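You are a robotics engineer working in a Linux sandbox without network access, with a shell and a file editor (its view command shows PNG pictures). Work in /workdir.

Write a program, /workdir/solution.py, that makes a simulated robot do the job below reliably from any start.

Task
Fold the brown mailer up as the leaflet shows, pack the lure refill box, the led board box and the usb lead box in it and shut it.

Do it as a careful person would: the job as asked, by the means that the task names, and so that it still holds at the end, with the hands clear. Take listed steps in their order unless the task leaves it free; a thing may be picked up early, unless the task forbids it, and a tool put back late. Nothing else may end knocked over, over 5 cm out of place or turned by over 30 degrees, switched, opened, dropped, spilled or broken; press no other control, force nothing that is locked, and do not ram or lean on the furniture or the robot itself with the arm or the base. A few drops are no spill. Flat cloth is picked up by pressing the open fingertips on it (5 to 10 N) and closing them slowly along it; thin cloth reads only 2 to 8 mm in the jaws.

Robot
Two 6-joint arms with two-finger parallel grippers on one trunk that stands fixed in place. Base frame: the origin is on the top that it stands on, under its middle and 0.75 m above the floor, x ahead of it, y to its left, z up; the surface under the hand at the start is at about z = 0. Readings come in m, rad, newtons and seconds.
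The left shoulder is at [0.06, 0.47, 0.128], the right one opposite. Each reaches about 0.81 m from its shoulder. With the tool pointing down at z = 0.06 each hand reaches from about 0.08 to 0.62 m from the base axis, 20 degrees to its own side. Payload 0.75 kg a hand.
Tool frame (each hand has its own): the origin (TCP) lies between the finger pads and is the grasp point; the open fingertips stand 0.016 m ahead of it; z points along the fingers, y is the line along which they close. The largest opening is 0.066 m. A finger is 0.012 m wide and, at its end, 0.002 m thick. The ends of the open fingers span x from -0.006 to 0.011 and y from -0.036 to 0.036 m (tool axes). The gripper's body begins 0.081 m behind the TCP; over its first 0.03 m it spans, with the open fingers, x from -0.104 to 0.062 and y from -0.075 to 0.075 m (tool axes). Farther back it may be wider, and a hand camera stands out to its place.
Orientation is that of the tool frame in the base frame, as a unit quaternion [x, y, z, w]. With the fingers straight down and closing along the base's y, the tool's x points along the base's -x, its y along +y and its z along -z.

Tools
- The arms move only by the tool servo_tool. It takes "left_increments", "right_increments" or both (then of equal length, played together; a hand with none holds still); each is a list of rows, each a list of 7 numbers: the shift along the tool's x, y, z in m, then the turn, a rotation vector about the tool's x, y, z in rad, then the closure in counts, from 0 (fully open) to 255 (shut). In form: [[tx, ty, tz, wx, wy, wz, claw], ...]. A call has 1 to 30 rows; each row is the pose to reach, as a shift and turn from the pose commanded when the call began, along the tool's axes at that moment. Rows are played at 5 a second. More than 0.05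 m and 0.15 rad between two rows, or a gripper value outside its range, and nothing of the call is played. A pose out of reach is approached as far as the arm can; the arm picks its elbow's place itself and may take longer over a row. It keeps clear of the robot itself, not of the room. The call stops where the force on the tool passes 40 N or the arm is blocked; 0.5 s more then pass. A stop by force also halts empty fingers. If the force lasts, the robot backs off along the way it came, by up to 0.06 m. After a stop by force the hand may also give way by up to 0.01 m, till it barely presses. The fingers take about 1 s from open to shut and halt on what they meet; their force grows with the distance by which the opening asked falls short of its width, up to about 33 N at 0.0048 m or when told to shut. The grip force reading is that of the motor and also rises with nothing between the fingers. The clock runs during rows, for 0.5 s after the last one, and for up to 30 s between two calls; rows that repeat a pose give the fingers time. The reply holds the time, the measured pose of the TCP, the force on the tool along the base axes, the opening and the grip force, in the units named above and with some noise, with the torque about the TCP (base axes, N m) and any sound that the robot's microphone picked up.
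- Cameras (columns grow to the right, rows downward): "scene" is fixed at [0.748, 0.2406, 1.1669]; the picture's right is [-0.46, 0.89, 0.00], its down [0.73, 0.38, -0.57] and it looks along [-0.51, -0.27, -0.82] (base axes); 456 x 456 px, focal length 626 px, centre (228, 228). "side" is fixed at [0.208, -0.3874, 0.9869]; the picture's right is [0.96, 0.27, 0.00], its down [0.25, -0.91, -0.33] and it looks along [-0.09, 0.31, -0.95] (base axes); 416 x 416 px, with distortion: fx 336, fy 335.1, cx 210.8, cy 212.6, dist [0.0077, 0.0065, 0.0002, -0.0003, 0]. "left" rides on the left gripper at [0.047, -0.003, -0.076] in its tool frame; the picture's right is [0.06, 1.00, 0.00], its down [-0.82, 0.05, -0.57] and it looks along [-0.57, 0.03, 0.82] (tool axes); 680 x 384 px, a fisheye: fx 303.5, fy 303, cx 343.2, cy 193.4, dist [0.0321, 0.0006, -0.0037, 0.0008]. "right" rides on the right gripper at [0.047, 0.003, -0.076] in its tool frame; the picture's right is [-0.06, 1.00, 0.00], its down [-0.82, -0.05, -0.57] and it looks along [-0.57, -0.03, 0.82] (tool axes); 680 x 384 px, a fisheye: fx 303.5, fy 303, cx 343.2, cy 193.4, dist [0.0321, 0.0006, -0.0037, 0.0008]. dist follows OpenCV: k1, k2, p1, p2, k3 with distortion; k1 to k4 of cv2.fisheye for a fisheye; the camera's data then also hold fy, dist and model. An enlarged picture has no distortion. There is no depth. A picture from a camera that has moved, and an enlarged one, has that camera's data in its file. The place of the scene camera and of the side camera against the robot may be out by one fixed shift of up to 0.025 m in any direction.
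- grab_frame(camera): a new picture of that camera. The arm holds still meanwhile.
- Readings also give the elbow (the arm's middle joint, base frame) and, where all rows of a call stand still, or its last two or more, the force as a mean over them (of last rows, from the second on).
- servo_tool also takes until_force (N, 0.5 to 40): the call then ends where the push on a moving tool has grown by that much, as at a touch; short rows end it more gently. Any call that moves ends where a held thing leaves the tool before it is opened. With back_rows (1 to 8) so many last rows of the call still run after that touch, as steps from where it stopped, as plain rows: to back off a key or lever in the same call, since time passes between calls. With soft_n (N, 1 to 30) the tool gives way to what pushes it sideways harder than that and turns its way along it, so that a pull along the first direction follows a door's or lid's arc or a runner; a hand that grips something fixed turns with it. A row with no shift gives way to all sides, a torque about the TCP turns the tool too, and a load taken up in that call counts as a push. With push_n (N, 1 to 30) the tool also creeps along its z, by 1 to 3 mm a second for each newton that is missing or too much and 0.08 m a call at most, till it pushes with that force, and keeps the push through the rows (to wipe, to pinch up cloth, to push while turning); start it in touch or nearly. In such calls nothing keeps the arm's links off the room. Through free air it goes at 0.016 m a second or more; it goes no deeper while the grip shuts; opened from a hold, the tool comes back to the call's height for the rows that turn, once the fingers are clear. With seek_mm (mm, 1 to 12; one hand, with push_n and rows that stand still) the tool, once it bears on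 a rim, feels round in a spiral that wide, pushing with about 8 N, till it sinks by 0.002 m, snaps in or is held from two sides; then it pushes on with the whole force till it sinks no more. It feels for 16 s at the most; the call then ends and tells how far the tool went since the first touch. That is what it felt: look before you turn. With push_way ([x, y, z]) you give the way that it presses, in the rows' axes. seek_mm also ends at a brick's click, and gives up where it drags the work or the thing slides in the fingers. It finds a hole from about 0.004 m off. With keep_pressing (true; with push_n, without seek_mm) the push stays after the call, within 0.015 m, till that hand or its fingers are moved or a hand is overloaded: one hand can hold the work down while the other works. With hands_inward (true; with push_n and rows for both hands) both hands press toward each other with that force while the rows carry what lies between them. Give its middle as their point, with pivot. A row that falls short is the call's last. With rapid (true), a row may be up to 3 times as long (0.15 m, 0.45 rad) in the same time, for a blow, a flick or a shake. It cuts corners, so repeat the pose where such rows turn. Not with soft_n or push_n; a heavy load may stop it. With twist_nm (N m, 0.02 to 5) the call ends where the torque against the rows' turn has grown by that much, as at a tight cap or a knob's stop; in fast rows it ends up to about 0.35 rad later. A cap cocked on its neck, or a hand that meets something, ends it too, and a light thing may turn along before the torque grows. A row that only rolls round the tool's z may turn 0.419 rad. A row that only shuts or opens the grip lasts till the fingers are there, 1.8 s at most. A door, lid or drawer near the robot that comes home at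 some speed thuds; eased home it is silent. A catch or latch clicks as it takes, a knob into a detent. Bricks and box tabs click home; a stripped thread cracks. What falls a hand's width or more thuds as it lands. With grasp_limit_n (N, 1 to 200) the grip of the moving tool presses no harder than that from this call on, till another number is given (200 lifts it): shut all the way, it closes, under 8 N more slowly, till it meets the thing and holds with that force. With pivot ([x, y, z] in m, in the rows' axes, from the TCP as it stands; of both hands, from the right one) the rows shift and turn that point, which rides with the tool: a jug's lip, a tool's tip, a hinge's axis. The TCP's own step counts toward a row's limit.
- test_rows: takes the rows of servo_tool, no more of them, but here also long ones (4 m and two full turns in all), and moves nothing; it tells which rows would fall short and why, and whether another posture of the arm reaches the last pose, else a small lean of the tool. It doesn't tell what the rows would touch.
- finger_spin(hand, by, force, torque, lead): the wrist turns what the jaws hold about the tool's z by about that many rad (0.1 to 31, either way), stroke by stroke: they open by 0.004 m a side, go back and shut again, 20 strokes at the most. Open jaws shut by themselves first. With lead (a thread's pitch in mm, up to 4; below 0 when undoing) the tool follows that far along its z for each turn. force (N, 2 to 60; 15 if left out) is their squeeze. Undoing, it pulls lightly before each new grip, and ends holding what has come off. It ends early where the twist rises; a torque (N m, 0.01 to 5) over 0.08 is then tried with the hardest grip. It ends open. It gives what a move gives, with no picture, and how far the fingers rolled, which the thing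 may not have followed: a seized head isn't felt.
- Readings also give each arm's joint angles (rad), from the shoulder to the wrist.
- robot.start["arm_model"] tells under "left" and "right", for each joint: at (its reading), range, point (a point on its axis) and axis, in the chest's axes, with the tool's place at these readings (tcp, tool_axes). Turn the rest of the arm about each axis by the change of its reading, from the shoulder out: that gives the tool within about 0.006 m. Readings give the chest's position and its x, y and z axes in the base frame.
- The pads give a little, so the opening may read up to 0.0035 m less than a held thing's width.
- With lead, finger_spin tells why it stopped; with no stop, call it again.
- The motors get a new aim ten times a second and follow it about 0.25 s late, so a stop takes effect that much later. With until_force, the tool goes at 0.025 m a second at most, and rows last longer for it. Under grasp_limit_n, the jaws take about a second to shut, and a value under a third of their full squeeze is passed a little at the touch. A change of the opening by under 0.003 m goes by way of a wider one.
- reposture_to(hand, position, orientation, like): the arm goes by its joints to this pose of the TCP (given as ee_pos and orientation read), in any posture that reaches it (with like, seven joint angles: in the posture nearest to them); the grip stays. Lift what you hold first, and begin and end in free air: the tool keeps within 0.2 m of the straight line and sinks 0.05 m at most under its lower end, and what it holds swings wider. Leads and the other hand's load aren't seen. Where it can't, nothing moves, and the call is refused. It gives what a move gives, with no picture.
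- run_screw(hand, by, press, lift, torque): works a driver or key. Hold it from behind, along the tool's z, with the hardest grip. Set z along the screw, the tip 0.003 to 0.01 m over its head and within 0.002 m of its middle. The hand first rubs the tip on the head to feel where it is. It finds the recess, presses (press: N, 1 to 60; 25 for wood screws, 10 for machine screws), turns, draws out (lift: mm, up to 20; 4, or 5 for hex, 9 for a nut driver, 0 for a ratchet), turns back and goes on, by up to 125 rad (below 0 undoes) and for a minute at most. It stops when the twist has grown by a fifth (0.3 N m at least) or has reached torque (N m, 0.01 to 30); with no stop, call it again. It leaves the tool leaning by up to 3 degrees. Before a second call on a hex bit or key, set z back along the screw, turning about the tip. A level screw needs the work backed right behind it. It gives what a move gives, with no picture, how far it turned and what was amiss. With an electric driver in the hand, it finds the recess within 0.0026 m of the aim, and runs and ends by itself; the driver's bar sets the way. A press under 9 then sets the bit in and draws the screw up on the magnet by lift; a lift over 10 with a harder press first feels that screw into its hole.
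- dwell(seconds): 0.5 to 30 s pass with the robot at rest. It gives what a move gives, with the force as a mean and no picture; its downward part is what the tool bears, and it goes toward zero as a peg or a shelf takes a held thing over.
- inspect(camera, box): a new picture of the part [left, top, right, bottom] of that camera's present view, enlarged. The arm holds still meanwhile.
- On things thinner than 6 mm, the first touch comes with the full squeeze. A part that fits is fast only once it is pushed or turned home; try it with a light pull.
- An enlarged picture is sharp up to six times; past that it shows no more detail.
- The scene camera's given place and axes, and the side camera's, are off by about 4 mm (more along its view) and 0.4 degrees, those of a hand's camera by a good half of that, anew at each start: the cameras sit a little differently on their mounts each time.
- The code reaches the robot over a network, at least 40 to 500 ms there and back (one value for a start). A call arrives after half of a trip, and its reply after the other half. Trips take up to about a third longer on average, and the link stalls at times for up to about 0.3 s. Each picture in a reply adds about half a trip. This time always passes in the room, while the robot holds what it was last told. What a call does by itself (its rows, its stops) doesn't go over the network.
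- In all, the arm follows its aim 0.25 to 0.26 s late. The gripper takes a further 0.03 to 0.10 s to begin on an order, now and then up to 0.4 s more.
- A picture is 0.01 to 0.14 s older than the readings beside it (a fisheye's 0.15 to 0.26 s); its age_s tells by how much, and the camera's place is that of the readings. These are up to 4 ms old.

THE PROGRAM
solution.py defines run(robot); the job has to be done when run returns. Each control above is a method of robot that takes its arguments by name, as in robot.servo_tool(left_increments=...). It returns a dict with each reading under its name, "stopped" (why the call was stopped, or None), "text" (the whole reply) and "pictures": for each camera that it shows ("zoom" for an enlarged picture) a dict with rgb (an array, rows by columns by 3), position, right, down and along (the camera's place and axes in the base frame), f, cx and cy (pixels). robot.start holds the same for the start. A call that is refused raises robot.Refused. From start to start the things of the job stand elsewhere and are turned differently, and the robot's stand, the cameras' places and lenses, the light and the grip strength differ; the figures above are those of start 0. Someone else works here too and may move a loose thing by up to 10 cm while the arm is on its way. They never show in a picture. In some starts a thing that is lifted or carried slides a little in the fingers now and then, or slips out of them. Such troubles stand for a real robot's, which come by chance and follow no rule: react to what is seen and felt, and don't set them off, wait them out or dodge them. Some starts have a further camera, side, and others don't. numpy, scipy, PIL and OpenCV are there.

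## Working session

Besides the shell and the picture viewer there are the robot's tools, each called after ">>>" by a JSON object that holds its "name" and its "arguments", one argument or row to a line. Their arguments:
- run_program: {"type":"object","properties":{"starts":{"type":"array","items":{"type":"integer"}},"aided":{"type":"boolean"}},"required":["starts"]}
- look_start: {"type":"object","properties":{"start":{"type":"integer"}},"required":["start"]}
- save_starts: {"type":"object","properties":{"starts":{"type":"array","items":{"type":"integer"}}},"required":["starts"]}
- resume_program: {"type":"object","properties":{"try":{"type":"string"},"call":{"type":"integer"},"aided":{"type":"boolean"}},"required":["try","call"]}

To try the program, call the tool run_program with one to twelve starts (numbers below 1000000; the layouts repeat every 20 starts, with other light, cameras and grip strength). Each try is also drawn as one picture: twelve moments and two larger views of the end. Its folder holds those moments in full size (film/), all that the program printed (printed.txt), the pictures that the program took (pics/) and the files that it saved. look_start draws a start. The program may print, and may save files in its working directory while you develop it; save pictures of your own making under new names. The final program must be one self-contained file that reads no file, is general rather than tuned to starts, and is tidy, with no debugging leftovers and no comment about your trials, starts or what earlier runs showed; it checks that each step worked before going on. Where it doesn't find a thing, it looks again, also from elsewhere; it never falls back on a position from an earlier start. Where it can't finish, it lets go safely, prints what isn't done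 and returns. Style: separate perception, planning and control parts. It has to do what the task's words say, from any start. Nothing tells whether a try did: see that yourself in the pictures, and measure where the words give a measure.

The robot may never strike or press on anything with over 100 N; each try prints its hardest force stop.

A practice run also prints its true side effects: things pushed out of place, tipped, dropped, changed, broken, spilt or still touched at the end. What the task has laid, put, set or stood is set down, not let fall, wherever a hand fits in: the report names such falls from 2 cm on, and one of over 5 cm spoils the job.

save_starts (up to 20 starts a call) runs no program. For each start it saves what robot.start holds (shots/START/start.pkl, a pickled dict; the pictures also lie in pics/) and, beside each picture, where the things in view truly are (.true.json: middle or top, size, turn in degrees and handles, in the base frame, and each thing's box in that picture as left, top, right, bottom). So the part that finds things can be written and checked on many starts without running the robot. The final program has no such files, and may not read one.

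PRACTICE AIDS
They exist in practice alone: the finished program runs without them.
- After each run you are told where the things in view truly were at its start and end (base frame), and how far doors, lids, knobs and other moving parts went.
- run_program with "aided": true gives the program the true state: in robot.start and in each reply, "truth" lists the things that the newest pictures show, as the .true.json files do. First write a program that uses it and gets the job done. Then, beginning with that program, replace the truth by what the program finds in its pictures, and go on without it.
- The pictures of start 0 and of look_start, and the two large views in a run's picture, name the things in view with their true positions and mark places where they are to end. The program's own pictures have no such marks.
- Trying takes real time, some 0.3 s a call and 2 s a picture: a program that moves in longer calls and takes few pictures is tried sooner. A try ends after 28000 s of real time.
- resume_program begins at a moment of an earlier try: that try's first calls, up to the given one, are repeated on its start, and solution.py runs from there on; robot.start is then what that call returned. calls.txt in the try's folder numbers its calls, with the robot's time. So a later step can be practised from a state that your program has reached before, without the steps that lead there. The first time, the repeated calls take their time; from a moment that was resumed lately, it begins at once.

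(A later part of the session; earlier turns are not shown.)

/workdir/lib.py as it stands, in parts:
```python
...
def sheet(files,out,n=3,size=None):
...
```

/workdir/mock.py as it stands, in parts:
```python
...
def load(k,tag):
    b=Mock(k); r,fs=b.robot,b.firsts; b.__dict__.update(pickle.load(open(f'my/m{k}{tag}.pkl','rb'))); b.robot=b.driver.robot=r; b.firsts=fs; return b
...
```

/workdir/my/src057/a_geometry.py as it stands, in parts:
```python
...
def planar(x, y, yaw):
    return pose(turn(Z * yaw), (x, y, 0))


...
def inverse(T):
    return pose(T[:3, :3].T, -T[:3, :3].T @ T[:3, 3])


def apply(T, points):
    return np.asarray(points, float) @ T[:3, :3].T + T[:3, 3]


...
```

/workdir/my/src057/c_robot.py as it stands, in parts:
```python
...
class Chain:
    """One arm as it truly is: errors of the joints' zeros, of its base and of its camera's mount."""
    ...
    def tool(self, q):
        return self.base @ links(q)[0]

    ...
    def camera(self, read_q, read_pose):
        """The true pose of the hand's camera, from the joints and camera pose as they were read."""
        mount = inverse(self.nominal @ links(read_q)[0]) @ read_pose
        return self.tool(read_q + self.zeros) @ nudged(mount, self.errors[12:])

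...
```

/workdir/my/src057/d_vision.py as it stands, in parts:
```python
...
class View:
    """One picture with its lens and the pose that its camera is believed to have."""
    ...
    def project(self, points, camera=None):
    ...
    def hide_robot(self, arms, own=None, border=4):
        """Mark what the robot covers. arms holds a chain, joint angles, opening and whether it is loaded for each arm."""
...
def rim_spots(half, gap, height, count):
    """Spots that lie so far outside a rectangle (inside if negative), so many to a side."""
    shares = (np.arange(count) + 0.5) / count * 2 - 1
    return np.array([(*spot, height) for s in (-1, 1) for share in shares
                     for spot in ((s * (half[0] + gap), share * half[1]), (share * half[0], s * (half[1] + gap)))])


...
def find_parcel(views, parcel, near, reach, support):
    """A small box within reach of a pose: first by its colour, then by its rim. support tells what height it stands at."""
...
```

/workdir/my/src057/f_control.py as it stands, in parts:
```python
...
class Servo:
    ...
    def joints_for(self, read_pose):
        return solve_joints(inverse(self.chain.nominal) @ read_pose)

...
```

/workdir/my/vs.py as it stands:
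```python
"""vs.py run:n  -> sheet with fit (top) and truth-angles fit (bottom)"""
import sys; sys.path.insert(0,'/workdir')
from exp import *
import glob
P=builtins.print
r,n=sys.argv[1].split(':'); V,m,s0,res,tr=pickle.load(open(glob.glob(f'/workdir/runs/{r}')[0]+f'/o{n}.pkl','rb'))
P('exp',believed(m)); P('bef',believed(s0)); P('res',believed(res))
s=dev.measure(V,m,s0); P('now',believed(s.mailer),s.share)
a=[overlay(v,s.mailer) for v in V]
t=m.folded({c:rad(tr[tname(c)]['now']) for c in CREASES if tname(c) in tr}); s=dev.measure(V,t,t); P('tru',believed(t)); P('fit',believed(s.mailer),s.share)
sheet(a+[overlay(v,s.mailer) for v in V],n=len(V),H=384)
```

```bash
cd /workdir && cat src/d_vision.py
```

```text
# ======================================================================================
# Perception
# ======================================================================================

class View:
    """One picture with its lens and the pose that its camera is believed to have."""

    def __init__(self, picture, source=None, read_q=None):
        self.source, self.read_q = source, read_q
        self.rgb = picture["rgb"].astype(np.float32)
        self.focal = vec(picture["f"], picture.get("fy", picture["f"]))
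        self.centre = vec(picture["cx"], picture["cy"]) - 0.5
        self.dist = picture.get("dist")
        self.fisheye = picture.get("model") == "fisheye"
        u, _, vt = np.linalg.svd(np.column_stack([picture[k] for k in ("right", "down", "along")]))
        self.pose = self.read_pose = pose(u @ vt, 1000 * np.asarray(picture["position"]))
        self.size = self.rgb.shape[1::-1]
        smooth = cv2.GaussianBlur(self.rgb, (0, 0), 0.8) + 8
        self.light = np.log(smooth.mean(2))
        self.brown = np.log(smooth[..., 0] / smooth[..., 2])
        self.green = np.log(smooth[..., 1] / np.sqrt(smooth[..., 0] * smooth[..., 2]))
        self.usable = cv2.erode((smooth.max(2) > 22).astype(np.uint8), np.ones((5, 5)))

    def project(self, points, camera=None):
        p = apply(inverse(self.pose if camera is None else camera), points)
        if self.fisheye:
            r = np.hypot(p[..., 0], p[..., 1]) + 1e-9
            t = np.arctan2(r, p[..., 2])
            scale = t * np.polyval([*self.dist[::-1], 1], t * t) / r
        else:
            scale = 1 / np.maximum(p[..., 2], 1)
            if self.dist is not None:
                r2 = (p[..., 0] ** 2 + p[..., 1] ** 2) * scale ** 2
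                scale = scale * (1 + self.dist[0] * r2 + self.dist[1] * r2 * r2)
        return self.centre + self.focal * p[..., :2] * scale[..., None]

    def rays(self, pixels):
        m = (np.asarray(pixels, float) - self.centre) / self.focal
        r = np.linalg.norm(m, axis=-1, keepdims=True) + 1e-9
        t = r
        for _ in range(4 if self.dist is not None else 0):
            t = r / np.polyval([*self.dist[:4 if self.fisheye else 2][::-1], 1], t * t)
        t = t if self.fisheye else np.arctan(t)
        return np.concatenate([m / r * np.sin(t), np.cos(t)], -1) @ self.pose[:3, :3].T

    def hide_robot(self, arms, own=None, border=4):
        """Mark what the robot covers. arms holds a chain, joint angles, opening and whether it is loaded for each arm."""
        columns, rows = (np.arange(0, n, 4) + 1.5 for n in self.size)
        rays, eye = self.rays(np.stack(np.meshgrid(columns, rows), -1)), self.pose[:3, 3]
        covered = np.zeros(rays.shape[:2], bool)
        balls = [(POLE_LOW + share * (POLE_HIGH - POLE_LOW), POLE_RADIUS + 5) for share in np.linspace(0, 1, 36)]
        balls += [(25 * Z, FOOT_RADIUS + 6), (60 * Z, FOOT_RADIUS), (POLE_HIGH, 110)]
        for chain, q, opening, loaded in arms:
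            balls += [(SHOULDERS[chain.side] * vec(1, 1, 0.6), BASE_RADIUS + 15)]
            balls += list(zip(chain.spheres(q), ARM_RADII)) * (chain.side != own)
            T = chain.tool(q)
            balls += [(apply(T, TIP * Z), 48)] * loaded
            pieces = slice(0, len(FINGERS) + 1 if chain.side == own else None)
            for normals, offsets in zip(PIECE_NORMALS[pieces] @ T[:3, :3].T, piece_offsets(opening)):
                slope = rays @ normals.T
                t = (offsets - normals @ (eye - T[:3, 3])) / (slope + 1e-12)
                covered |= np.where(slope < 0, t, 0).max(-1).clip(0) < np.where(slope > 0, t, np.inf).min(-1)
        for centre, radius in balls:
            reach = np.linalg.norm(centre - eye)
            covered |= rays @ (centre - eye) > np.sqrt(max(reach ** 2 - radius ** 2, 0))
        covered = cv2.resize(covered.astype(np.uint8), self.size, interpolation=cv2.INTER_NEAREST)
        self.usable &= 1 - cv2.dilate(covered, np.ones((2 * border + 1,) * 2))

    @staticmethod
    def sample(layer, pixels, outside=0):
        grid = pixels.reshape(-1, pixels.shape[-2], 2).astype(np.float32)
        return cv2.remap(layer, grid, None, cv2.INTER_LINEAR, borderValue=outside).reshape(pixels.shape[:-1])


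Edges = namedtuple("Edges", "panel point outward crease")


def make_edges(spacing=5.0):
    """Points along the cut edges and creases of the blank, and round its four slots."""
    rows = []

    def trace(index, a, b, outward):
        count = max(1, int(np.linalg.norm(b - a) / spacing))
        for share in (np.arange(count) + 0.5) / count:
            p = a + share * (b - a)
            joined = [i for i, other in enumerate(PANELS.values()) if other.beyond(p + 0.3 * outward) < 0]
            name = NAMES[index]
            notch = name == "front" and abs(p[0]) < 14 and p[1] < -100
            tab = name[0] == "inner" and abs(p[0]) > INNER_END - 1 and 16 < abs(p[1]) < 43
            if not notch and not tab:
                rows.append((index, vec(*p, CARD / 2), vec(*outward, 0), bool(joined)))

    for index, panel in enumerate(PANELS.values()):
        for a, b, outward in zip(panel.outline, np.roll(panel.outline, -1, 0), panel.normals):
            trace(index, a, b, outward)
    return Edges(*map(np.array, zip(*rows)))


EDGES = make_edges()


def first_hit(frames, eye, targets):
    """Which panel each ray from the eye through a target meets first, and at what share of the way."""
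    share = np.full(len(targets), np.inf)
    which = np.full(len(targets), -1)
    for index, name in enumerate(NAMES):
        back = inverse(frames[name])
        origin, ways = apply(back, eye), (targets - eye) @ back[:3, :3].T
        t = (CARD / 2 - origin[2]) / (ways[:, 2] + 1e-12)
        hit = (t > 0) & (t < share) & (PANELS[name].beyond(origin[:2] + t[:, None] * ways[:, :2]) < 0)
        share[hit], which[hit] = t[hit], index
    return which, share


Outline = namedtuple("Outline", "panel flat pixels across bare weight")


def outline_in(view, frames):
    """The edge points that should show in this view: against the surroundings (bare) or against other card.

    Gives their panels, their places in the blank, their pixels, the outward normals in the picture,
    and weights that tell how surely each would be seen.
    """
    T = np.array([frames[name] for name in NAMES])
    R, eye = T[EDGES.panel, :3, :3], view.pose[:3, 3]
    points = np.einsum("nij,nj->ni", R, EDGES.point) + T[EDGES.panel, :3, 3]
    outward, normal = np.einsum("nij,nj->ni", R, EDGES.outward), R[:, :, 2]
    tangent = np.cross(outward, normal)
    away = unit(np.cross(tangent, points - eye))
    away *= np.sign(np.sum(away * outward, 1))[:, None]
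    rim = np.sign(np.sum(away * normal, 1))[:, None] * CARD / 2
    points = points + rim * normal
    own, beside, beyond = first_hit(frames, eye, np.vstack([points + gap * away for gap in (-5, 0.8, 4)]))[0].reshape(3, -1)
    faces = scaled(np.sign(np.sum((eye - T[:, :3, 3]) * T[:, :3, 2], 1)), T[:, :3, 2])
    bare = (beside < 0) & (beyond < 0)
    shaded = (own == EDGES.panel) & (beyond >= 0) & (np.sum(faces[own] * faces[beyond], 1) < 0.8)
    pixels = view.project(points)
    along = view.project(points + tangent) - pixels
    weight = np.where(bare, 1, np.where(EDGES.crease, 0.15, 0.5)) * np.clip(np.linalg.norm(along, axis=1), 0.2, 1.5)
    across = unit(np.column_stack([along[:, 1], -along[:, 0]]))
    across *= np.sign(np.sum(across * (view.project(points + away) - pixels), 1))[:, None]
    keep = (bare | shaded) & (view.sample(view.usable, pixels[None])[0] > 0)
    return Outline(*(part[keep] for part in (EDGES.panel, EDGES.point + rim * Z, pixels, across, bare, weight)))


def find_steps(view, outline, reach):
    """Along each normal, the offset and height of the likeliest step: off the card, or to card of another shade."""
    offsets = np.arange(-reach - 3, reach + 3.1, 0.5)
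    line = outline.pixels[:, None] + offsets[:, None] * outline.across[:, None]
    brown, light = (ndimage.gaussian_filter1d(view.sample(layer, line, np.nan), 2.0, axis=1, order=1) * 6.5
                    for layer in (view.brown, view.light))
    step = np.where(outline.bare[:, None], -brown, 0.7 * np.abs(light) - np.abs(brown))
    clear = ndimage.minimum_filter1d(view.sample(view.usable, line), 9, axis=1) > 0
    step = np.where(clear & np.isfinite(step), step, 0)[:, 5:-5]
    offsets = offsets[5:-5]
    peak = np.zeros_like(step, bool)
    peak[:, 1:-1] = (step[:, 1:-1] >= step[:, :-2]) & (step[:, 1:-1] > step[:, 2:])
    peak[:, 1:-1] &= (step[:, :-2] > 0) & (step[:, 2:] > 0)
    best = np.argmax(np.where(peak, np.minimum(step, 0.25), 0) * np.exp(-0.5 * (offsets / reach) ** 2), 1)
    best = np.clip(best, 1, len(offsets) - 2)
    rows = np.arange(len(best))
    before, at, after = step[rows, best - 1], step[rows, best], step[rows, best + 1]
    fine = 0.25 * (before - after) / np.minimum(before - 2 * at + after, -1e-9)
    return offsets[best] + np.clip(fine, -0.25, 0.25), np.where(peak[rows, best], at, 0)


class Fit(namedtuple("Fit", "x covariance met due")):
    """Parameters and their covariance; for each panel, how much of its edges was met and how much was due."""

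    @property
    def share(self):
        return self.met.sum() / max(self.due.sum(), 1)

    @property
    def merit(self):
        return self.met.sum() - 0.5 * self.due.sum()


def fit_outline(views, unpack, spread, reaches, start, centre=0):
    """Find the parameters for which the mailer's edges lie on those in the views.

    unpack turns parameters into a Mailer and one camera pose per view; spread is their prior deviation from the centre.
    """
    x = start.copy()

    def misses(params):
        mailer, cameras = unpack(params)
        T = np.array(list(mailer.frames().values()))
        return np.concatenate([
            np.sum((view.project(np.einsum("nij,nj->ni", T[seen.panel, :3, :3], seen.flat) + T[seen.panel, :3, 3], camera)
                    - seen.pixels) * seen.across, 1) / (slack * np.where(seen.bare, 1, 1.8))
            for view, camera, seen, slack in zip(views, cameras, matches, slacks)])

    for reach in reaches:
        mailer, cameras = unpack(x)
        frames, matches, due = mailer.frames(), [], []
        for view, camera in zip(views, cameras):
            view.pose = camera
            outline = outline_in(view, frames)
            offset, height = find_steps(view, outline, reach) if len(outline.panel) else (np.zeros(0),) * 2
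            seen = outline._replace(pixels=outline.pixels + offset[:, None] * outline.across)
            matches.append(Outline(*(part[height > 0.06] for part in seen)))
            due.append(outline)
        slacks = [max(1, 0.7 * view.focal[0] / np.linalg.norm(view.pose[:3, 3] - mailer.place[:3, 3])) for view in views]
        miss = misses(x)
        J = np.column_stack([(misses(x + d) - miss) / 1e-3 for d in np.diag(1e-3 * spread)])
        step = np.zeros(len(x))
        for scale in np.geomspace(reach, max(reach / 4, 0.8), 5):
            weight = 1 / (1 + ((miss + J @ step) / scale) ** 2) ** 2 / max(reach / 3, 1.0) ** 2
            information = J.T @ (weight[:, None] * J) + np.eye(len(x))
            step = -np.linalg.solve(information, J.T @ (weight * miss) + (x - centre) / spread)
        x = x + step * spread

    def tally(outlines, counted):
        panels, weights = np.hstack([(outline.panel, outline.weight) for outline in outlines])
        return np.bincount(panels.astype(int), weights * counted, len(NAMES))

    return Fit(x, np.linalg.inv(information) * np.outer(spread, spread), tally(matches, np.abs(miss + J @ step) < 1.5), tally(due, 1))


def agreement(views, mailer, cameras, blur):
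    """A quick measure of how well the mailer's silhouette parts card from other things, to within so many pixels."""
    frames, total = mailer.frames(), 0
    for view, camera in zip(views, cameras):
        view.pose = camera
        outline = outline_in(view, frames)
        if outline.bare.any():
            sides = (outline.pixels[:, None] + blur * vec(-0.8, -0.3, 0.3, 0.8)[:, None] * outline.across[:, None])[outline.bare]
            steps = view.sample(view.brown, sides) @ vec(1, 1, -1, -1) / 2
            total += np.sum((np.clip(steps, -0.25, 0.25) - 0.03) * view.sample(view.usable, sides).min(1))
    return total


def narrowing(reach):
    return [*np.geomspace(reach, 3, 5), 2.5]


def fit_best(views, unpack, spread, starts, reach):
    """The best of fit_outline from these starts; ends early with one that is good enough."""
    best = None
    for start in starts:
        fit = fit_outline(views, unpack, spread, narrowing(reach), start)
        best = fit if best is None or fit.merit > best.merit + 3 else best
        if best.share > 0.85:
            break
    for view, camera in zip(views, unpack(best.x)[1]):
        view.pose = camera
    return best


def likely_starts(views, unpack, spread, count, reach):
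    """Zero, and then the likeliest few of many draws from the prior."""
    yield 0 * spread
    draws = np.random.default_rng(0).normal(0, spread, (count, len(spread)))
    yield from sorted(draws, key=lambda x: -agreement(views, *unpack(x), reach))[:3]


class Sight(namedtuple("Sight", "mailer share doubts slips")):
    def doubtful(self, creases):
        return [name for name in creases if self.doubts[name] > 9]


def measure(views, expected, before, firm=()):
    """Fit the mailer's place and folds to the views; it is as expected, as it was before, or somewhere between.

    A crease whose panels are not met is tried at other angles, unless it is one of the firm ones.
    The doubts tell by how many degrees each may be off, the slips how far each camera is from where it was believed.
    """
    angles, earlier = (vec(*(mailer.folds[name] for name in CREASES)) for mailer in (expected, before))
    back = inverse(expected.place) @ before.place
    change = np.concatenate([back[:2, 3], [heading(back)], earlier - angles, np.zeros(5 * len(views))])
    swung = CARRIES[1:, 1:].T @ np.abs(earlier - angles) > 0.3
    loose = 0.003 + 0.02 * np.minimum(10 * np.abs(angles), 1 + np.abs(angles)) + 0.03 * swung
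    spread = np.concatenate([[5, 5, 0.03], loose, np.tile([0.002, 0.002, 1.5, 1.5, 1.5], len(views))])
    spread += np.minimum(0.3 * np.abs(change), 3 * spread + 0.2)
    poses, cuts = [view.pose for view in views], [3, 3 + len(CREASES)]
    free = np.array([name not in firm for name in CREASES])
    spread[cuts[0]:cuts[1]][~free], change[cuts[0]:cuts[1]][~free] = 0.001, 0

    def unpack(x):
        shift, bends, errors = np.split(x, cuts)
        return (expected.moved(expected.place @ planar(*shift)).folded(dict(zip(CREASES, np.maximum(angles + bends, -0.9)))),
                [camera @ pose(turn([*error[:2], 0]), error[2:]) for camera, error in zip(poses, errors.reshape(-1, 5))])

    def missed(fit):
        return (fit.met < 0.45 * fit.due - 4)[1:] & free

    def tried_elsewhere(fit, crease):
        carried, axis = CARRIES[1 + crease], np.eye(len(spread))[3 + crease]
        now = angles[crease] + fit.x[3 + crease]
        turns = rad(np.arange(-42, 43, 7)) if carried.sum() > 3 else rad(np.arange(-35, 130, 15)) - now
        trials = [fit_outline(views, lambda y: unpack(fit.x + y * axis), np.ones(1), (14, 7, 3), vec(angle)) for angle in turns]
        best = max(trials, key=lambda trial: (trial.met - 0.3 * trial.due) @ carried)
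        wider = np.maximum(spread, 0.5 * axis)
        found = fit_outline(views, unpack, wider, (9, 5, 3, 2.5), fit.x + best.x * axis, centre)
        shown = found.met @ carried > max(0.5 * found.due @ carried, fit.met @ carried + 4)
        return (found, wider) if shown and found.merit > fit.merit + 3 else (fit, spread)

    centres = [share * change for share in (0, 0.4, 1)[:3 if change.any() else 1]]
    rivals = [fit_outline(views, unpack, spread, narrowing(18), centre, centre) for centre in centres]
    fit, centre = max(zip(rivals, centres), key=lambda rival: rival[0].merit - 4 * rival[1].any())
    for crease, carried in enumerate(CARRIES[1:] if fit.share > 0.4 else ()):
        if missed(fit)[crease] or free[crease] and fit.met @ carried < 0.5 * fit.due @ carried - 8:
            fit, spread = tried_elsewhere(fit, crease)
    deviations = np.degrees(np.sqrt(np.split(np.diag(fit.covariance), cuts)[1]))
    for rival in rivals:
        if rival.merit > fit.merit - 5:
            deviations = np.maximum(deviations, np.degrees(np.abs(np.split(rival.x - fit.x, cuts)[1])) / 5)
    (mailer, cameras), slips = unpack(fit.x), {}
    for view, camera, believed in zip(views, cameras, poses):
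        view.pose, slips[view.source] = camera, (camera - believed)[:3, 3]
    mailer = mailer.folded({name: 0.0 for name in CREASES if abs(mailer.folds[name]) < rad(2.5)})
    return Sight(mailer, fit.share, dict(zip(CREASES, np.where(missed(fit), 90, 3 * deviations))), slips)


# ---- Calibration of arms and cameras against the flat blank ----

Sighting = namedtuple("Sighting", "source read_q read_pose relative weights")
TIP_CORNERS = np.array([(7.6, -33.3, TIP), (7.6, 33.3, TIP)])
FIXED_SPREAD = vec(12, 12, 12, .006, .006, .006)
SIGHTING_NOISE = vec(.4, .4, .4, .0012, .0012, .0012)


def find_tips(view, mount):
    """The pixels of the far corners of the open fingertips in a hand camera's view."""
    found = []
    for expected, inward in zip(view.project(TIP_CORNERS, mount), (1, -1)):
        window = expected + np.stack(np.meshgrid(*[np.arange(-22, 22, 0.25)] * 2), -1)
        grey = view.sample(view.rgb.mean(2), window)
        finger = np.percentile(grey, 6)
        level = min((finger + np.percentile(grey, 65)) / 2, 1.5 * finger + 15)
        _, regions = cv2.connectedComponents((grey < level).astype(np.uint8))
        dark = window[regions == np.bincount(regions[grey <= finger]).argmax()]
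        found.append(dark[np.argsort(dark @ vec(inward, -1))[-6:]].mean(0))
    return np.array(found)


class Calibration:
    """The errors of both arms and of the fixed cameras, as far as the sightings tell them."""

    SPREADS = {"left": Chain.SPREAD, "right": Chain.SPREAD, "scene": FIXED_SPREAD, "side": FIXED_SPREAD}

    def __init__(self):
        self.errors = {source: 0 * spread for source, spread in self.SPREADS.items()}
        self.sightings = []
        self.lenses, self.tips = {}, {side: [] for side in SHOULDERS}

    def camera(self, shot, errors=None):
        errors = (errors or self.errors)[shot.source]
        if shot.source in SHOULDERS:
            return Chain(shot.source, errors).camera(shot.read_q, shot.read_pose)
        return nudged(shot.read_pose, errors)

    def count(self, source):
        return sum(sighting.source == source for sighting in self.sightings)

    def sight(self, view, blank):
        """Fit one view of the flat blank and keep what it tells; gives the fit."""
        guess, rough = self.camera(view), self.count(view.source) < 3
        spread = vec(10, 10, 10, .07, .07, .07) * (1 if rough else 0.5)
        if view.source in SHOULDERS:
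            reach, mount = 30, inverse(Chain(view.source).tool(view.read_q)) @ view.read_pose
            self.lenses[view.source] = view, mount
            self.tips[view.source].append(find_tips(view, mount))
        else:
            reach, spread = 16, vec(12, 12, 12, .012, .012, .012)

        def unpack(x):
            return blank, [nudged(guess, x)]

        fit = fit_best([view], unpack, spread, likely_starts([view], unpack, spread, 200 if rough else 40, reach), reach)
        if fit.share > 0.7 and fit.met.sum() > 50:
            weights = np.linalg.cholesky(np.linalg.inv(fit.covariance + np.diag(SIGHTING_NOISE ** 2))).T
            self.sightings.append(Sighting(view.source, view.read_q, view.read_pose, inverse(blank.place) @ view.pose, weights))
        return fit

    def solve(self, blank):
        """Adjust all errors and the blank's place to the sightings; gives the blank."""
        spread = np.concatenate([*self.SPREADS.values(), [20, 20, 0.05]])
        cuts = np.cumsum([len(s) for s in self.SPREADS.values()])

        def unpack(z):
            *errors, (x, y, yaw) = np.split(z * spread, cuts)
            return dict(zip(self.SPREADS, errors)), nudged(blank.place, vec(x, y, 0, 0, 0, yaw))

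        def misses(z):
            errors, place = unpack(z)
            blanks = [s.weights @ difference(self.camera(s, errors), place @ s.relative) for s in self.sightings]
            tips = [2 * (view.project(TIP_CORNERS, nudged(mount, errors[side][12:])) - np.median(self.tips[side], 0)).ravel()
                    for side, (view, mount) in self.lenses.items()]
            return np.concatenate([z, *blanks, *tips])

        start = np.concatenate([*self.errors.values(), np.zeros(3)]) / spread
        self.errors, place = unpack(optimize.least_squares(misses, start, loss="soft_l1", f_scale=3, max_nfev=8).x)
        return blank.moved(place)


# ---- The things on the table, found by pairs of spots that differ in a known way ----

Pattern = namedtuple("Pattern", "layer high low facing", defaults=(Z,))
Parcel = namedtuple("Parcel", "name size tint")
Found = namedtuple("Found", "score place")

BOARD_SIZE, LEAFLET_SIZE, LEAFLET_RUN = vec(130, 280, 12), vec(420, 193, 265), 134.0
PARCELS = [Parcel("lure refill box", vec(46, 75, 16), vec(-0.25, 0.97)),
           Parcel("led board box", vec(50, 70, 16), vec(-0.65, -0.76)),
           Parcel("usb lead box", vec(42, 80, 17), vec(-0.99, 0.12))]


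def contrast(view, pattern, places):
    """For each place, from -1 to 1, how much the pattern's high spots exceed its low spots in the view."""
    layer = np.where(view.usable > 0, pattern.layer(view), np.nan).astype(np.float32)
    spots, scores = np.vstack([pattern.high, pattern.low]).astype(np.float32), []
    for part in np.array_split(places.astype(np.float32), len(places) // 2000 + 1):
        points = (part[:, :3, :3].reshape(-1, 3) @ spots.T).reshape(len(part), 3, -1).swapaxes(1, 2) + part[:, None, :3, 3]
        high, low = np.split(view.sample(layer, view.project(points), np.nan), 2, 1)
        scores.append(np.nansum(np.clip((high - low) / 0.22, -1, 1) - 0.4, 1) / (0.6 * len(pattern.high)))
    faced = np.sum(places[:, :3, :3] @ pattern.facing * unit(view.pose[:3, 3] - places[:, :3, 3]), 1) > 0.15
    return np.maximum(np.concatenate(scores), 0) * faced


def place_grid(xs, ys, degrees):
    x, y, yaw = (grid.ravel() for grid in np.meshgrid(xs, ys, rad(degrees)))
    return stack_poses(spin(2, yaw), np.column_stack([x, y, 0 * x]))


def best_place(views, pattern_for, places, stride, swivel):
    """The place, among these and near the best of them, at which the views show the pattern best."""
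    patterns, rng = [pattern_for(view) for view in views], np.random.default_rng(0)
    for kept, share in ((40, 0.5), (12, 0.3), (8, 0.15), (8, 0)):
        scores = sum(contrast(view, pattern, places) for view, pattern in zip(views, patterns) if len(pattern.high))
        best = np.argsort(-scores)[:kept]
        if not share:
            steps = np.array([difference(places[best[0]], place) for place in places[best]])
            alike = np.linalg.norm(steps * vec(1, 1, 1, 0, 0, 100), axis=1) < 3 * stride
            return Found(scores[best[0]], nudged(places[best[0]], np.median(steps[alike], 0)))
        x, y, yaw = rng.normal(0, share, (3, 40, 1)) * (np.arange(40) > 0)[:, None]
        places = (places[best] @ stack_poses(spin(2, yaw * rad(swivel)), stride * np.stack([x, y, 0 * x], -1))).reshape(-1, 4, 4)


def rim_spots(half, gap, height, count):
    """Spots that lie so far outside a rectangle (inside if negative), so many to a side."""
    shares = (np.arange(count) + 0.5) / count * 2 - 1
    return np.array([(*spot, height) for s in (-1, 1) for share in shares
                     for spot in ((s * (half[0] + gap), share * half[1]), (share * half[0], s * (half[1] + gap)))])


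def beyond_blank(xy):
    return np.min([panel.beyond(xy) for panel in PANELS.values()], 0)


def find_blank(views):
    outside = EDGES.point + 16 * EDGES.outward
    rim = np.flatnonzero(beyond_blank(outside[:, :2]) > 12)[::7]
    pattern = Pattern(lambda view: view.brown, (EDGES.point - 14 * EDGES.outward)[rim], outside[rim])
    places = place_grid(np.arange(-100, 500, 22), np.arange(-400, 401, 22), np.arange(0, 360, 7.5))
    return best_place(views, lambda view: pattern, places, 22, 7.5)


def relocate(views, mailer):
    """The mailer, folded as it is, moved to where in the neighbourhood its silhouette shows best."""
    frames = mailer.frames()

    def silhouette(view):
        outline, eye = outline_in(view, frames), view.pose[:3, 3]
        rim = np.flatnonzero(outline.bare)[::5]
        reach = np.linalg.norm(mailer.place[:3, 3] - eye)
        depths = vec(*(np.linalg.norm(apply(frames[NAMES[outline.panel[i]]], outline.flat[i]) - eye) for i in rim))
        spots = [eye + scaled(depths, view.rays((outline.pixels + gap * view.focal / reach * outline.across)[rim])) for gap in (-10, 10)]
        return Pattern(lambda view: view.brown, *(apply(inverse(mailer.place), side) for side in spots))

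    places = mailer.place @ place_grid(*[np.arange(-120, 121, 15)] * 2, np.arange(-42, 43, 7))
    return mailer.moved(best_place(views, silhouette, places, 15, 7).place)


def find_board(views, blank):
    """The spares board is browner than the table round it and than the boxes along its middle."""
    half, top = BOARD_SIZE[:2] / 2, BOARD_SIZE[2]
    boxes = np.array([(0, y, top + 16) for y in (-88, 0, 88) for _ in (-1, 1)])
    between = np.array([(x, y, top) for y in (-88, 0, 88) for x in (-54, 54)])
    pattern = Pattern(lambda view: view.brown, np.vstack([rim_spots(half - 8, -2, top, 4), between, between]),
                      np.vstack([rim_spots(half - 8, 26, 3, 4), boxes - 8 * Y, boxes + 8 * Y]))
    places = place_grid(np.arange(-200, 600, 14), np.arange(-500, 501, 14), np.arange(0, 180, 7.5))
    places = places[beyond_blank(apply(inverse(blank.place), places[:, :3, 3])[:, :2]) > 50]
    return best_place(views, lambda view: pattern, places, 14, 7.5)


def find_leaflet(views, blank):
    """The leaflet's pictures are darker and browner than the paper round them; it is turned toward the blank."""
    slope = unit(vec(0, LEAFLET_RUN, LEAFLET_SIZE[2]))
    pictures = [(u, 40, 76, 42) for u in (-100, 100)] * 2 + [(u, 130, 54, 44) for u in (-150, -50, 50)]
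    pictures += [(u, 218, 50, 44) for u in (-150, -50, 50, 150)]
    spots = [[(u, h), (u + du, max(h + dh, 3))] for u, h, wide, high in pictures for du, dh in ((-wide, 0), (wide, 0), (0, high), (0, -high))]
    spots += [[(50, 130), (u, 130)] for u in (130, 170)]
    ink, paper = np.moveaxis(np.array(spots) @ np.array([X, slope]) - LEAFLET_SIZE[1] / 2 * Y, 1, 0)
    pattern = Pattern(lambda view: 0.7 * view.brown - 0.4 * view.light, ink, paper, np.cross(X, slope))
    places = place_grid(np.arange(-650, 850, 22), np.arange(-750, 751, 22), np.arange(0, 360, 7.5))
    way = blank.place[:3, 3] - places[:, :3, 3]
    apart = np.linalg.norm(way, axis=1)
    places = places[(apart > 200) & (apart < 750) & (np.sum(way * places[:, :3, 1], 1) < -0.6 * apart)]
    return best_place(views, lambda view: pattern, places, 22, 7.5)


def find_parcel(views, parcel, near, reach, support):
    """A small box within reach of a pose: first by its colour, then by its rim. support tells what height it stands at."""
    half, top = parcel.size[:2] / 2, parcel.size[2]

    def tint(view):
        return np.dstack([view.brown - np.median(view.brown), 2 * (view.green - np.median(view.green))])

    @functools.cache
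    def colour(view):
        return 0.22 * ramp(tint(view) @ parcel.tint - 1.3 * np.abs(tint(view) @ (parcel.tint[::-1] * (1, -1))), 0.03, 0.2)

    @functools.cache
    def printed(view):
        white = view.light - np.median(view.light) - 2 * np.maximum(tint(view)[..., 0] + 0.05, 0)
        return np.maximum(colour(view), 0.22 * ramp(white, 0.03, 0.3))

    def spots(gaps, height):
        return np.vstack([rim_spots(half - 3, 3 + gap, height, 5) for gap in gaps])

    def rim(view):
        outside, eye = spots((1.5, 3, 5, 8), top), apply(inverse(found.place), view.pose[:3, 3])
        outward = np.sign(outside[:, :2]) * (np.abs(outside[:, :2]) > half)
        outside[np.sum((eye - outside)[:, :2] * outward, 1) > 0, 2] = 0
        return Pattern(printed, spots((-1.5, -3, -5, -8), top), outside)

    def round_about(place, reach, stride, degrees):
        places = planar(*place[:2, 3], heading(place)) @ place_grid(*[np.arange(-reach, reach + 1, stride)] * 2, degrees)
        places[:, 2, 3] = support(places)
        return places

    blob = Pattern(colour, np.vstack([rim_spots(vec(gap, gap), 3, top, 2) for gap in (4, 8, 12)]), rim_spots(vec(36, 36), 26, top, 6))
    rough = best_place(views, lambda view: blob, round_about(near, reach, 8, [0]), 8, 0)
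    whole = Pattern(printed, spots((-4, -9), top), spots((9, 15), top / 2))
    found = best_place(views, lambda view: whole, round_about(rough.place, 28, 4, np.arange(0, 180, 7.5)), 4, 7.5)
    found = best_place(views, rim, round_about(found.place, 10, 2, np.arange(-15, 16, 3)), 2, 3)
    return Found(min(2 * rough.score, found.score), found.place)
```

```bash
cd /workdir && python3 my/vs.py 057_start35:233 && cp my/g.png my/g1.png; python3 my/vs.py 057_start30:486 && cp my/g.png my/g2.png; sed -n 314,330p runs/057_start27/calls.txt; ls runs/057_start27/pics | tail -30 | tr '\n' ' '
```

```text
exp FW=74 BW=74 LFE=95 LBE=89 RFE=97 RBE=91
bef FW=78 BW=73 LFE=96 LBE=90 RBE=89
res FW=76 BW=74 LFE=95 LBE=90 RBE=88
now FW=76 BW=74 LFE=95 LBE=90 RBE=88 0.8545649937908951
tru FW=77 BW=73 L=0 LFE=92 LBE=88 LLW=1 LWT=1 LIW=0 RFE=95 RBE=90 RLW=1 ROW=0 RWT=-1 RIW=1
fit FW=76 BW=73 LFE=93 LBE=88 RFE=93 RBE=89 0.8690866366452179
exp FW=89 BW=91 L=89 TF=92 LFE=90 LBE=90 LLW=97 LOW=90 LWT=80 LIW=100 RFE=90 RBE=90 RLW=95 ROW=90 RWT=80 RIW=100
bef FW=89 BW=92 TF=47 LFE=90 LBE=90 LLW=96 LOW=90 LWT=80 LIW=100 RFE=90 RBE=90 RLW=94 ROW=90 RWT=80 RIW=99
res FW=89 BW=92 L=81 TF=133 LFE=90 LBE=90 LLW=97 LOW=90 LWT=80 LIW=100 RFE=90 RBE=90 RLW=95 ROW=90 RWT=80 RIW=100
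now FW=89 BW=92 L=81 TF=129 LFE=90 LBE=90 LLW=97 LOW=89 LWT=80 LIW=100 RFE=90 RBE=90 RLW=95 ROW=90 RWT=81 RIW=100 0.8660609631933281
tru FW=89 BW=91 L=91 TF=88 LFE=90 LBE=90 LLW=96 LOW=90 LWT=80 LIW=99 RFE=90 RBE=90 RLW=97 ROW=90 RWT=82 RIW=98
fit FW=89 BW=92 L=81 TF=88 LFE=90 LBE=90 LLW=96 LOW=89 LWT=81 LIW=99 RFE=90 RBE=90 RLW=97 ROW=90 RWT=82 RIW=98 0.8495065298897982
314 755.3 s inspect
315 756.0 s inspect
316 760.9 s servo_tool
317 761.3 s grab_frame
318 764.2 s servo_tool
319 766.2 s servo_tool
320 773.0 s servo_tool
321 775.4 s servo_tool
322 775.9 s inspect
323 776.6 s inspect
324 778.3 s servo_tool
325 778.8 s grab_frame
326 781.7 s servo_tool
327 783.7 s servo_tool
328 789.9 s servo_tool
329 792.3 s servo_tool
330 792.9 s inspect
510_zoom.json 510_zoom.png 512_right.json 512_right.png 513_zoom.json 513_zoom.png 515_zoom.json 515_zoom.png 517_right.json 517_right.png 518_zoom.json 518_zoom.png 519_zoom.json 519_zoom.png 521_right.json 521_right.png 522_zoom.json 522_zoom.png 523_zoom.json 523_zoom.png 525_right.json 525_right.png 526_zoom.json 526_zoom.png 527_zoom.json 527_zoom.png 529_right.json 529_right.png 532_zoom.json 532_zoom.png 
```

View /workdir/my/g1.png

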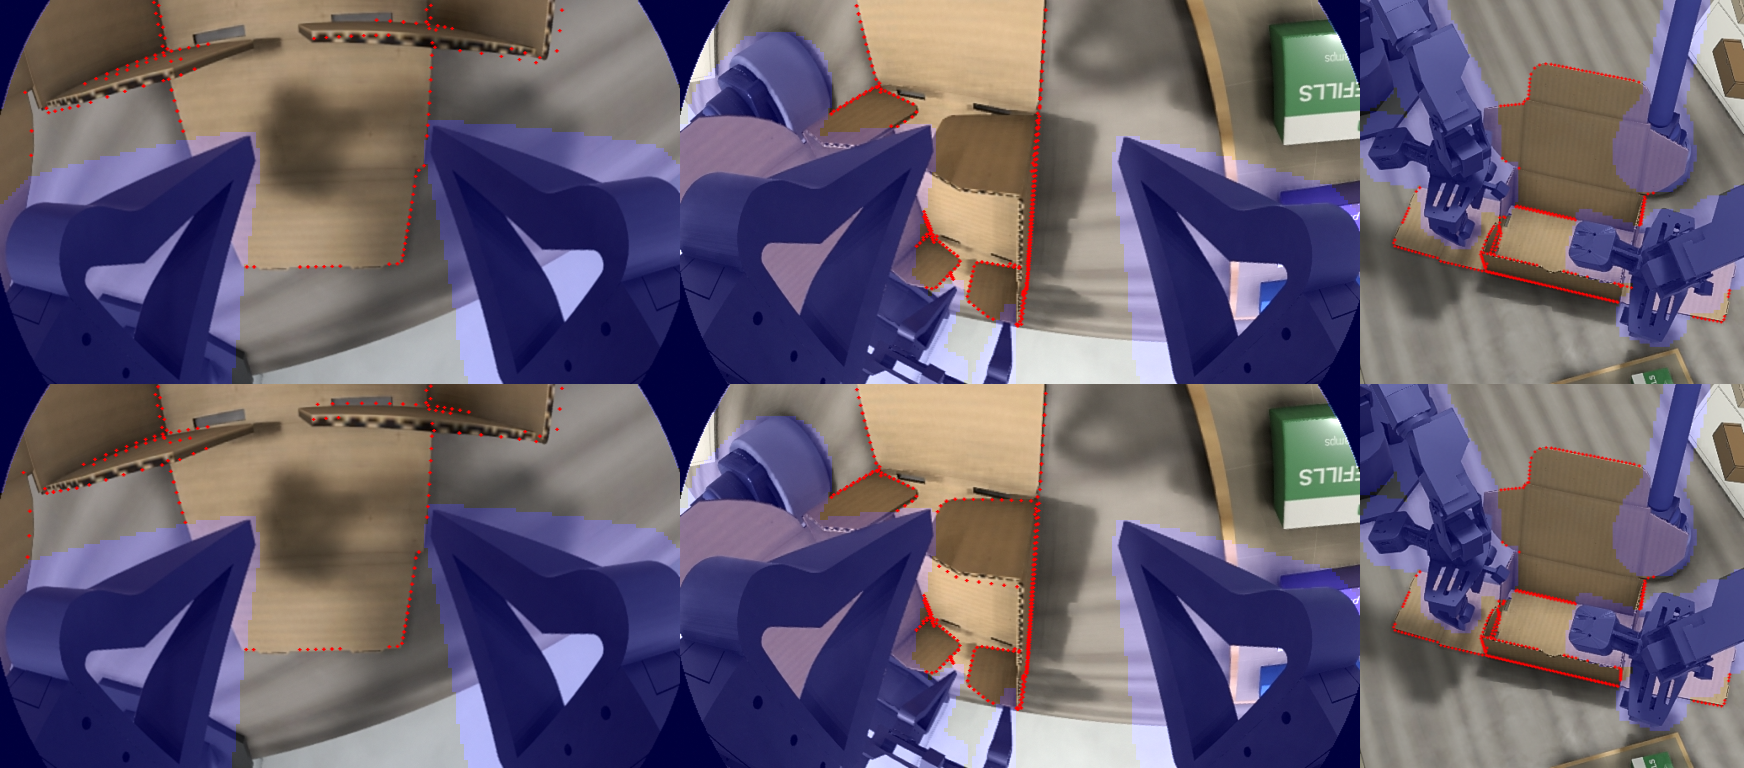

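View /workdir/my/g2.png

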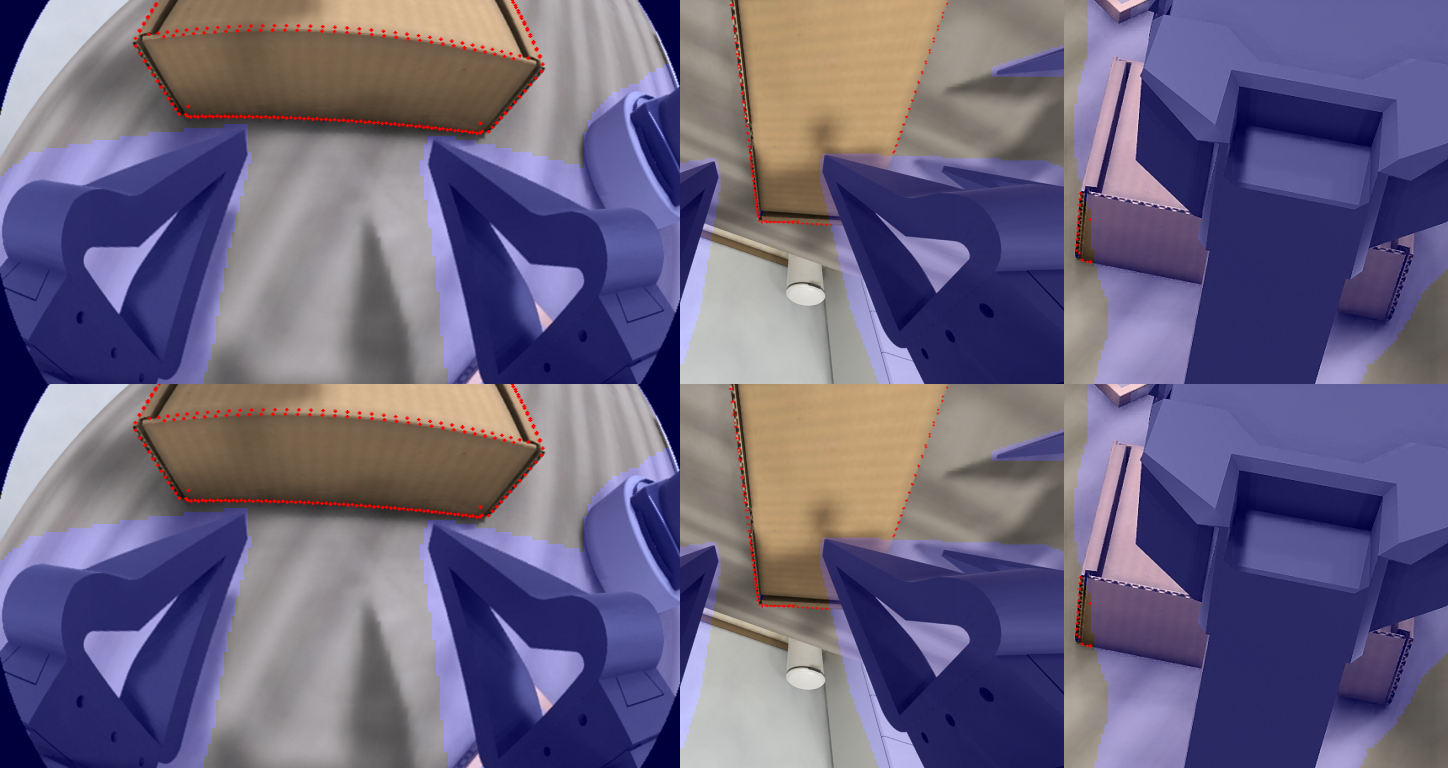

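```bash
cd /workdir && sed -n 298,308p runs/057_start27/calls.txt; ls runs/057_start27/pics | awk -F_ '$1>=335 && $1<=375' | grep png | tr '\n' ' '; cat > my/fp.py <<'E'
import sys,json; sys.path.insert(0,'/workdir')
from exp import *
P=builtins.print
r='runs/057_start27/'
b,_=pickle.load(open(r+'st/313.pkl','rb'))
ims=[]
for f in sorted(glob.glob(r+'pics/*_left.png'))[-22:][:8]:
    d=json.load(open(f[:-3]+'json')); d['rgb']=cv2.imread(f)[:,:,::-1]
    w=b.firsts['left']; mount=inverse(Chain('left').tool(w.read_q))@w.read_pose
    v=View(d,'left'); v.read_q=b.arms['left'].joints_for(v.read_pose@inverse(mount)); v.pose=b.calibration.camera(v)
    ch=b.arms['left'].chain
    v.hide_robot([(ch,v.read_q+ch.zeros,66,False)],'left')
    fo=find_parcel([v],PARCELS[1],planar(230,122,0.8),24,b.support); P(f,fo.score,xyt(fo.place),v.read_q.round(2))
    im=v.rgb[:,:,::-1].astype(np.uint8).copy()
    for p in v.project(apply(fo.place,rim_spots(vec(25,35),0,16,12))): cv2.circle(im,tuple(int(x) for x in p),1,(0,0,255),-1)
    ims.append(im)
sheet(ims,n=3,H=330)
E
python3 my/fp.py
```

```text
298 718.2 s inspect
299 718.9 s inspect
300 722.0 s servo_tool
301 724.1 s servo_tool
302 724.6 s grab_frame
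303 727.5 s servo_tool
304 729.4 s servo_tool
305 732.5 s servo_tool
306 735.1 s servo_tool
307 739.4 s servo_tool
308 745.4 s servo_tool
339_left.png 342_left.png 344_zoom.png 345_right.png 346_zoom.png 347_zoom.png 348_zoom.png 351_left.png 358_zoom.png 362_zoom.png 363_left.png 364_zoom.png 365_zoom.png 367_left.png 372_zoom.png 373_zoom.png 375_left.png runs/057_start27/pics/280_left.png 0.0 [236.9  40.1  32.3] [-1.43  0.69  1.13  0.06  1.06 -1.64]
runs/057_start27/pics/288_left.png 0.0 [236.9  40.1  32.3] [-1.43  0.69  1.16  0.06  1.04 -1.64]
runs/057_start27/pics/293_left.png 0.0 [236.9  40.1  32.3] [-1.31  0.61  1.15  0.1   0.94 -0.54]
runs/057_start27/pics/308_left.png 0.91365594 [ 239.1  127.7 -135.9] [-1.32 -0.61  1.59  0.03  2.07  0.04]
runs/057_start27/pics/310_left.png 0.9118867 [239.1 127.8  44.4] [-1.32 -0.61  1.59  0.03  2.07  0.04]
runs/057_start27/pics/326_left.png 0.17476803 [ 225.9   82.1 -134.1] [-1.1   0.38  1.46  0.06  1.26 -1.82]
runs/057_start27/pics/339_left.png 0.8783533 [239.1 127.   45.2] [-1.19 -0.61  1.61  0.04  2.06 -0.  ]
runs/057_start27/pics/342_left.png 0.87952787 [239.3 127.1  45.7] [-1.19 -0.61  1.61  0.04  2.07 -0.  ]
```

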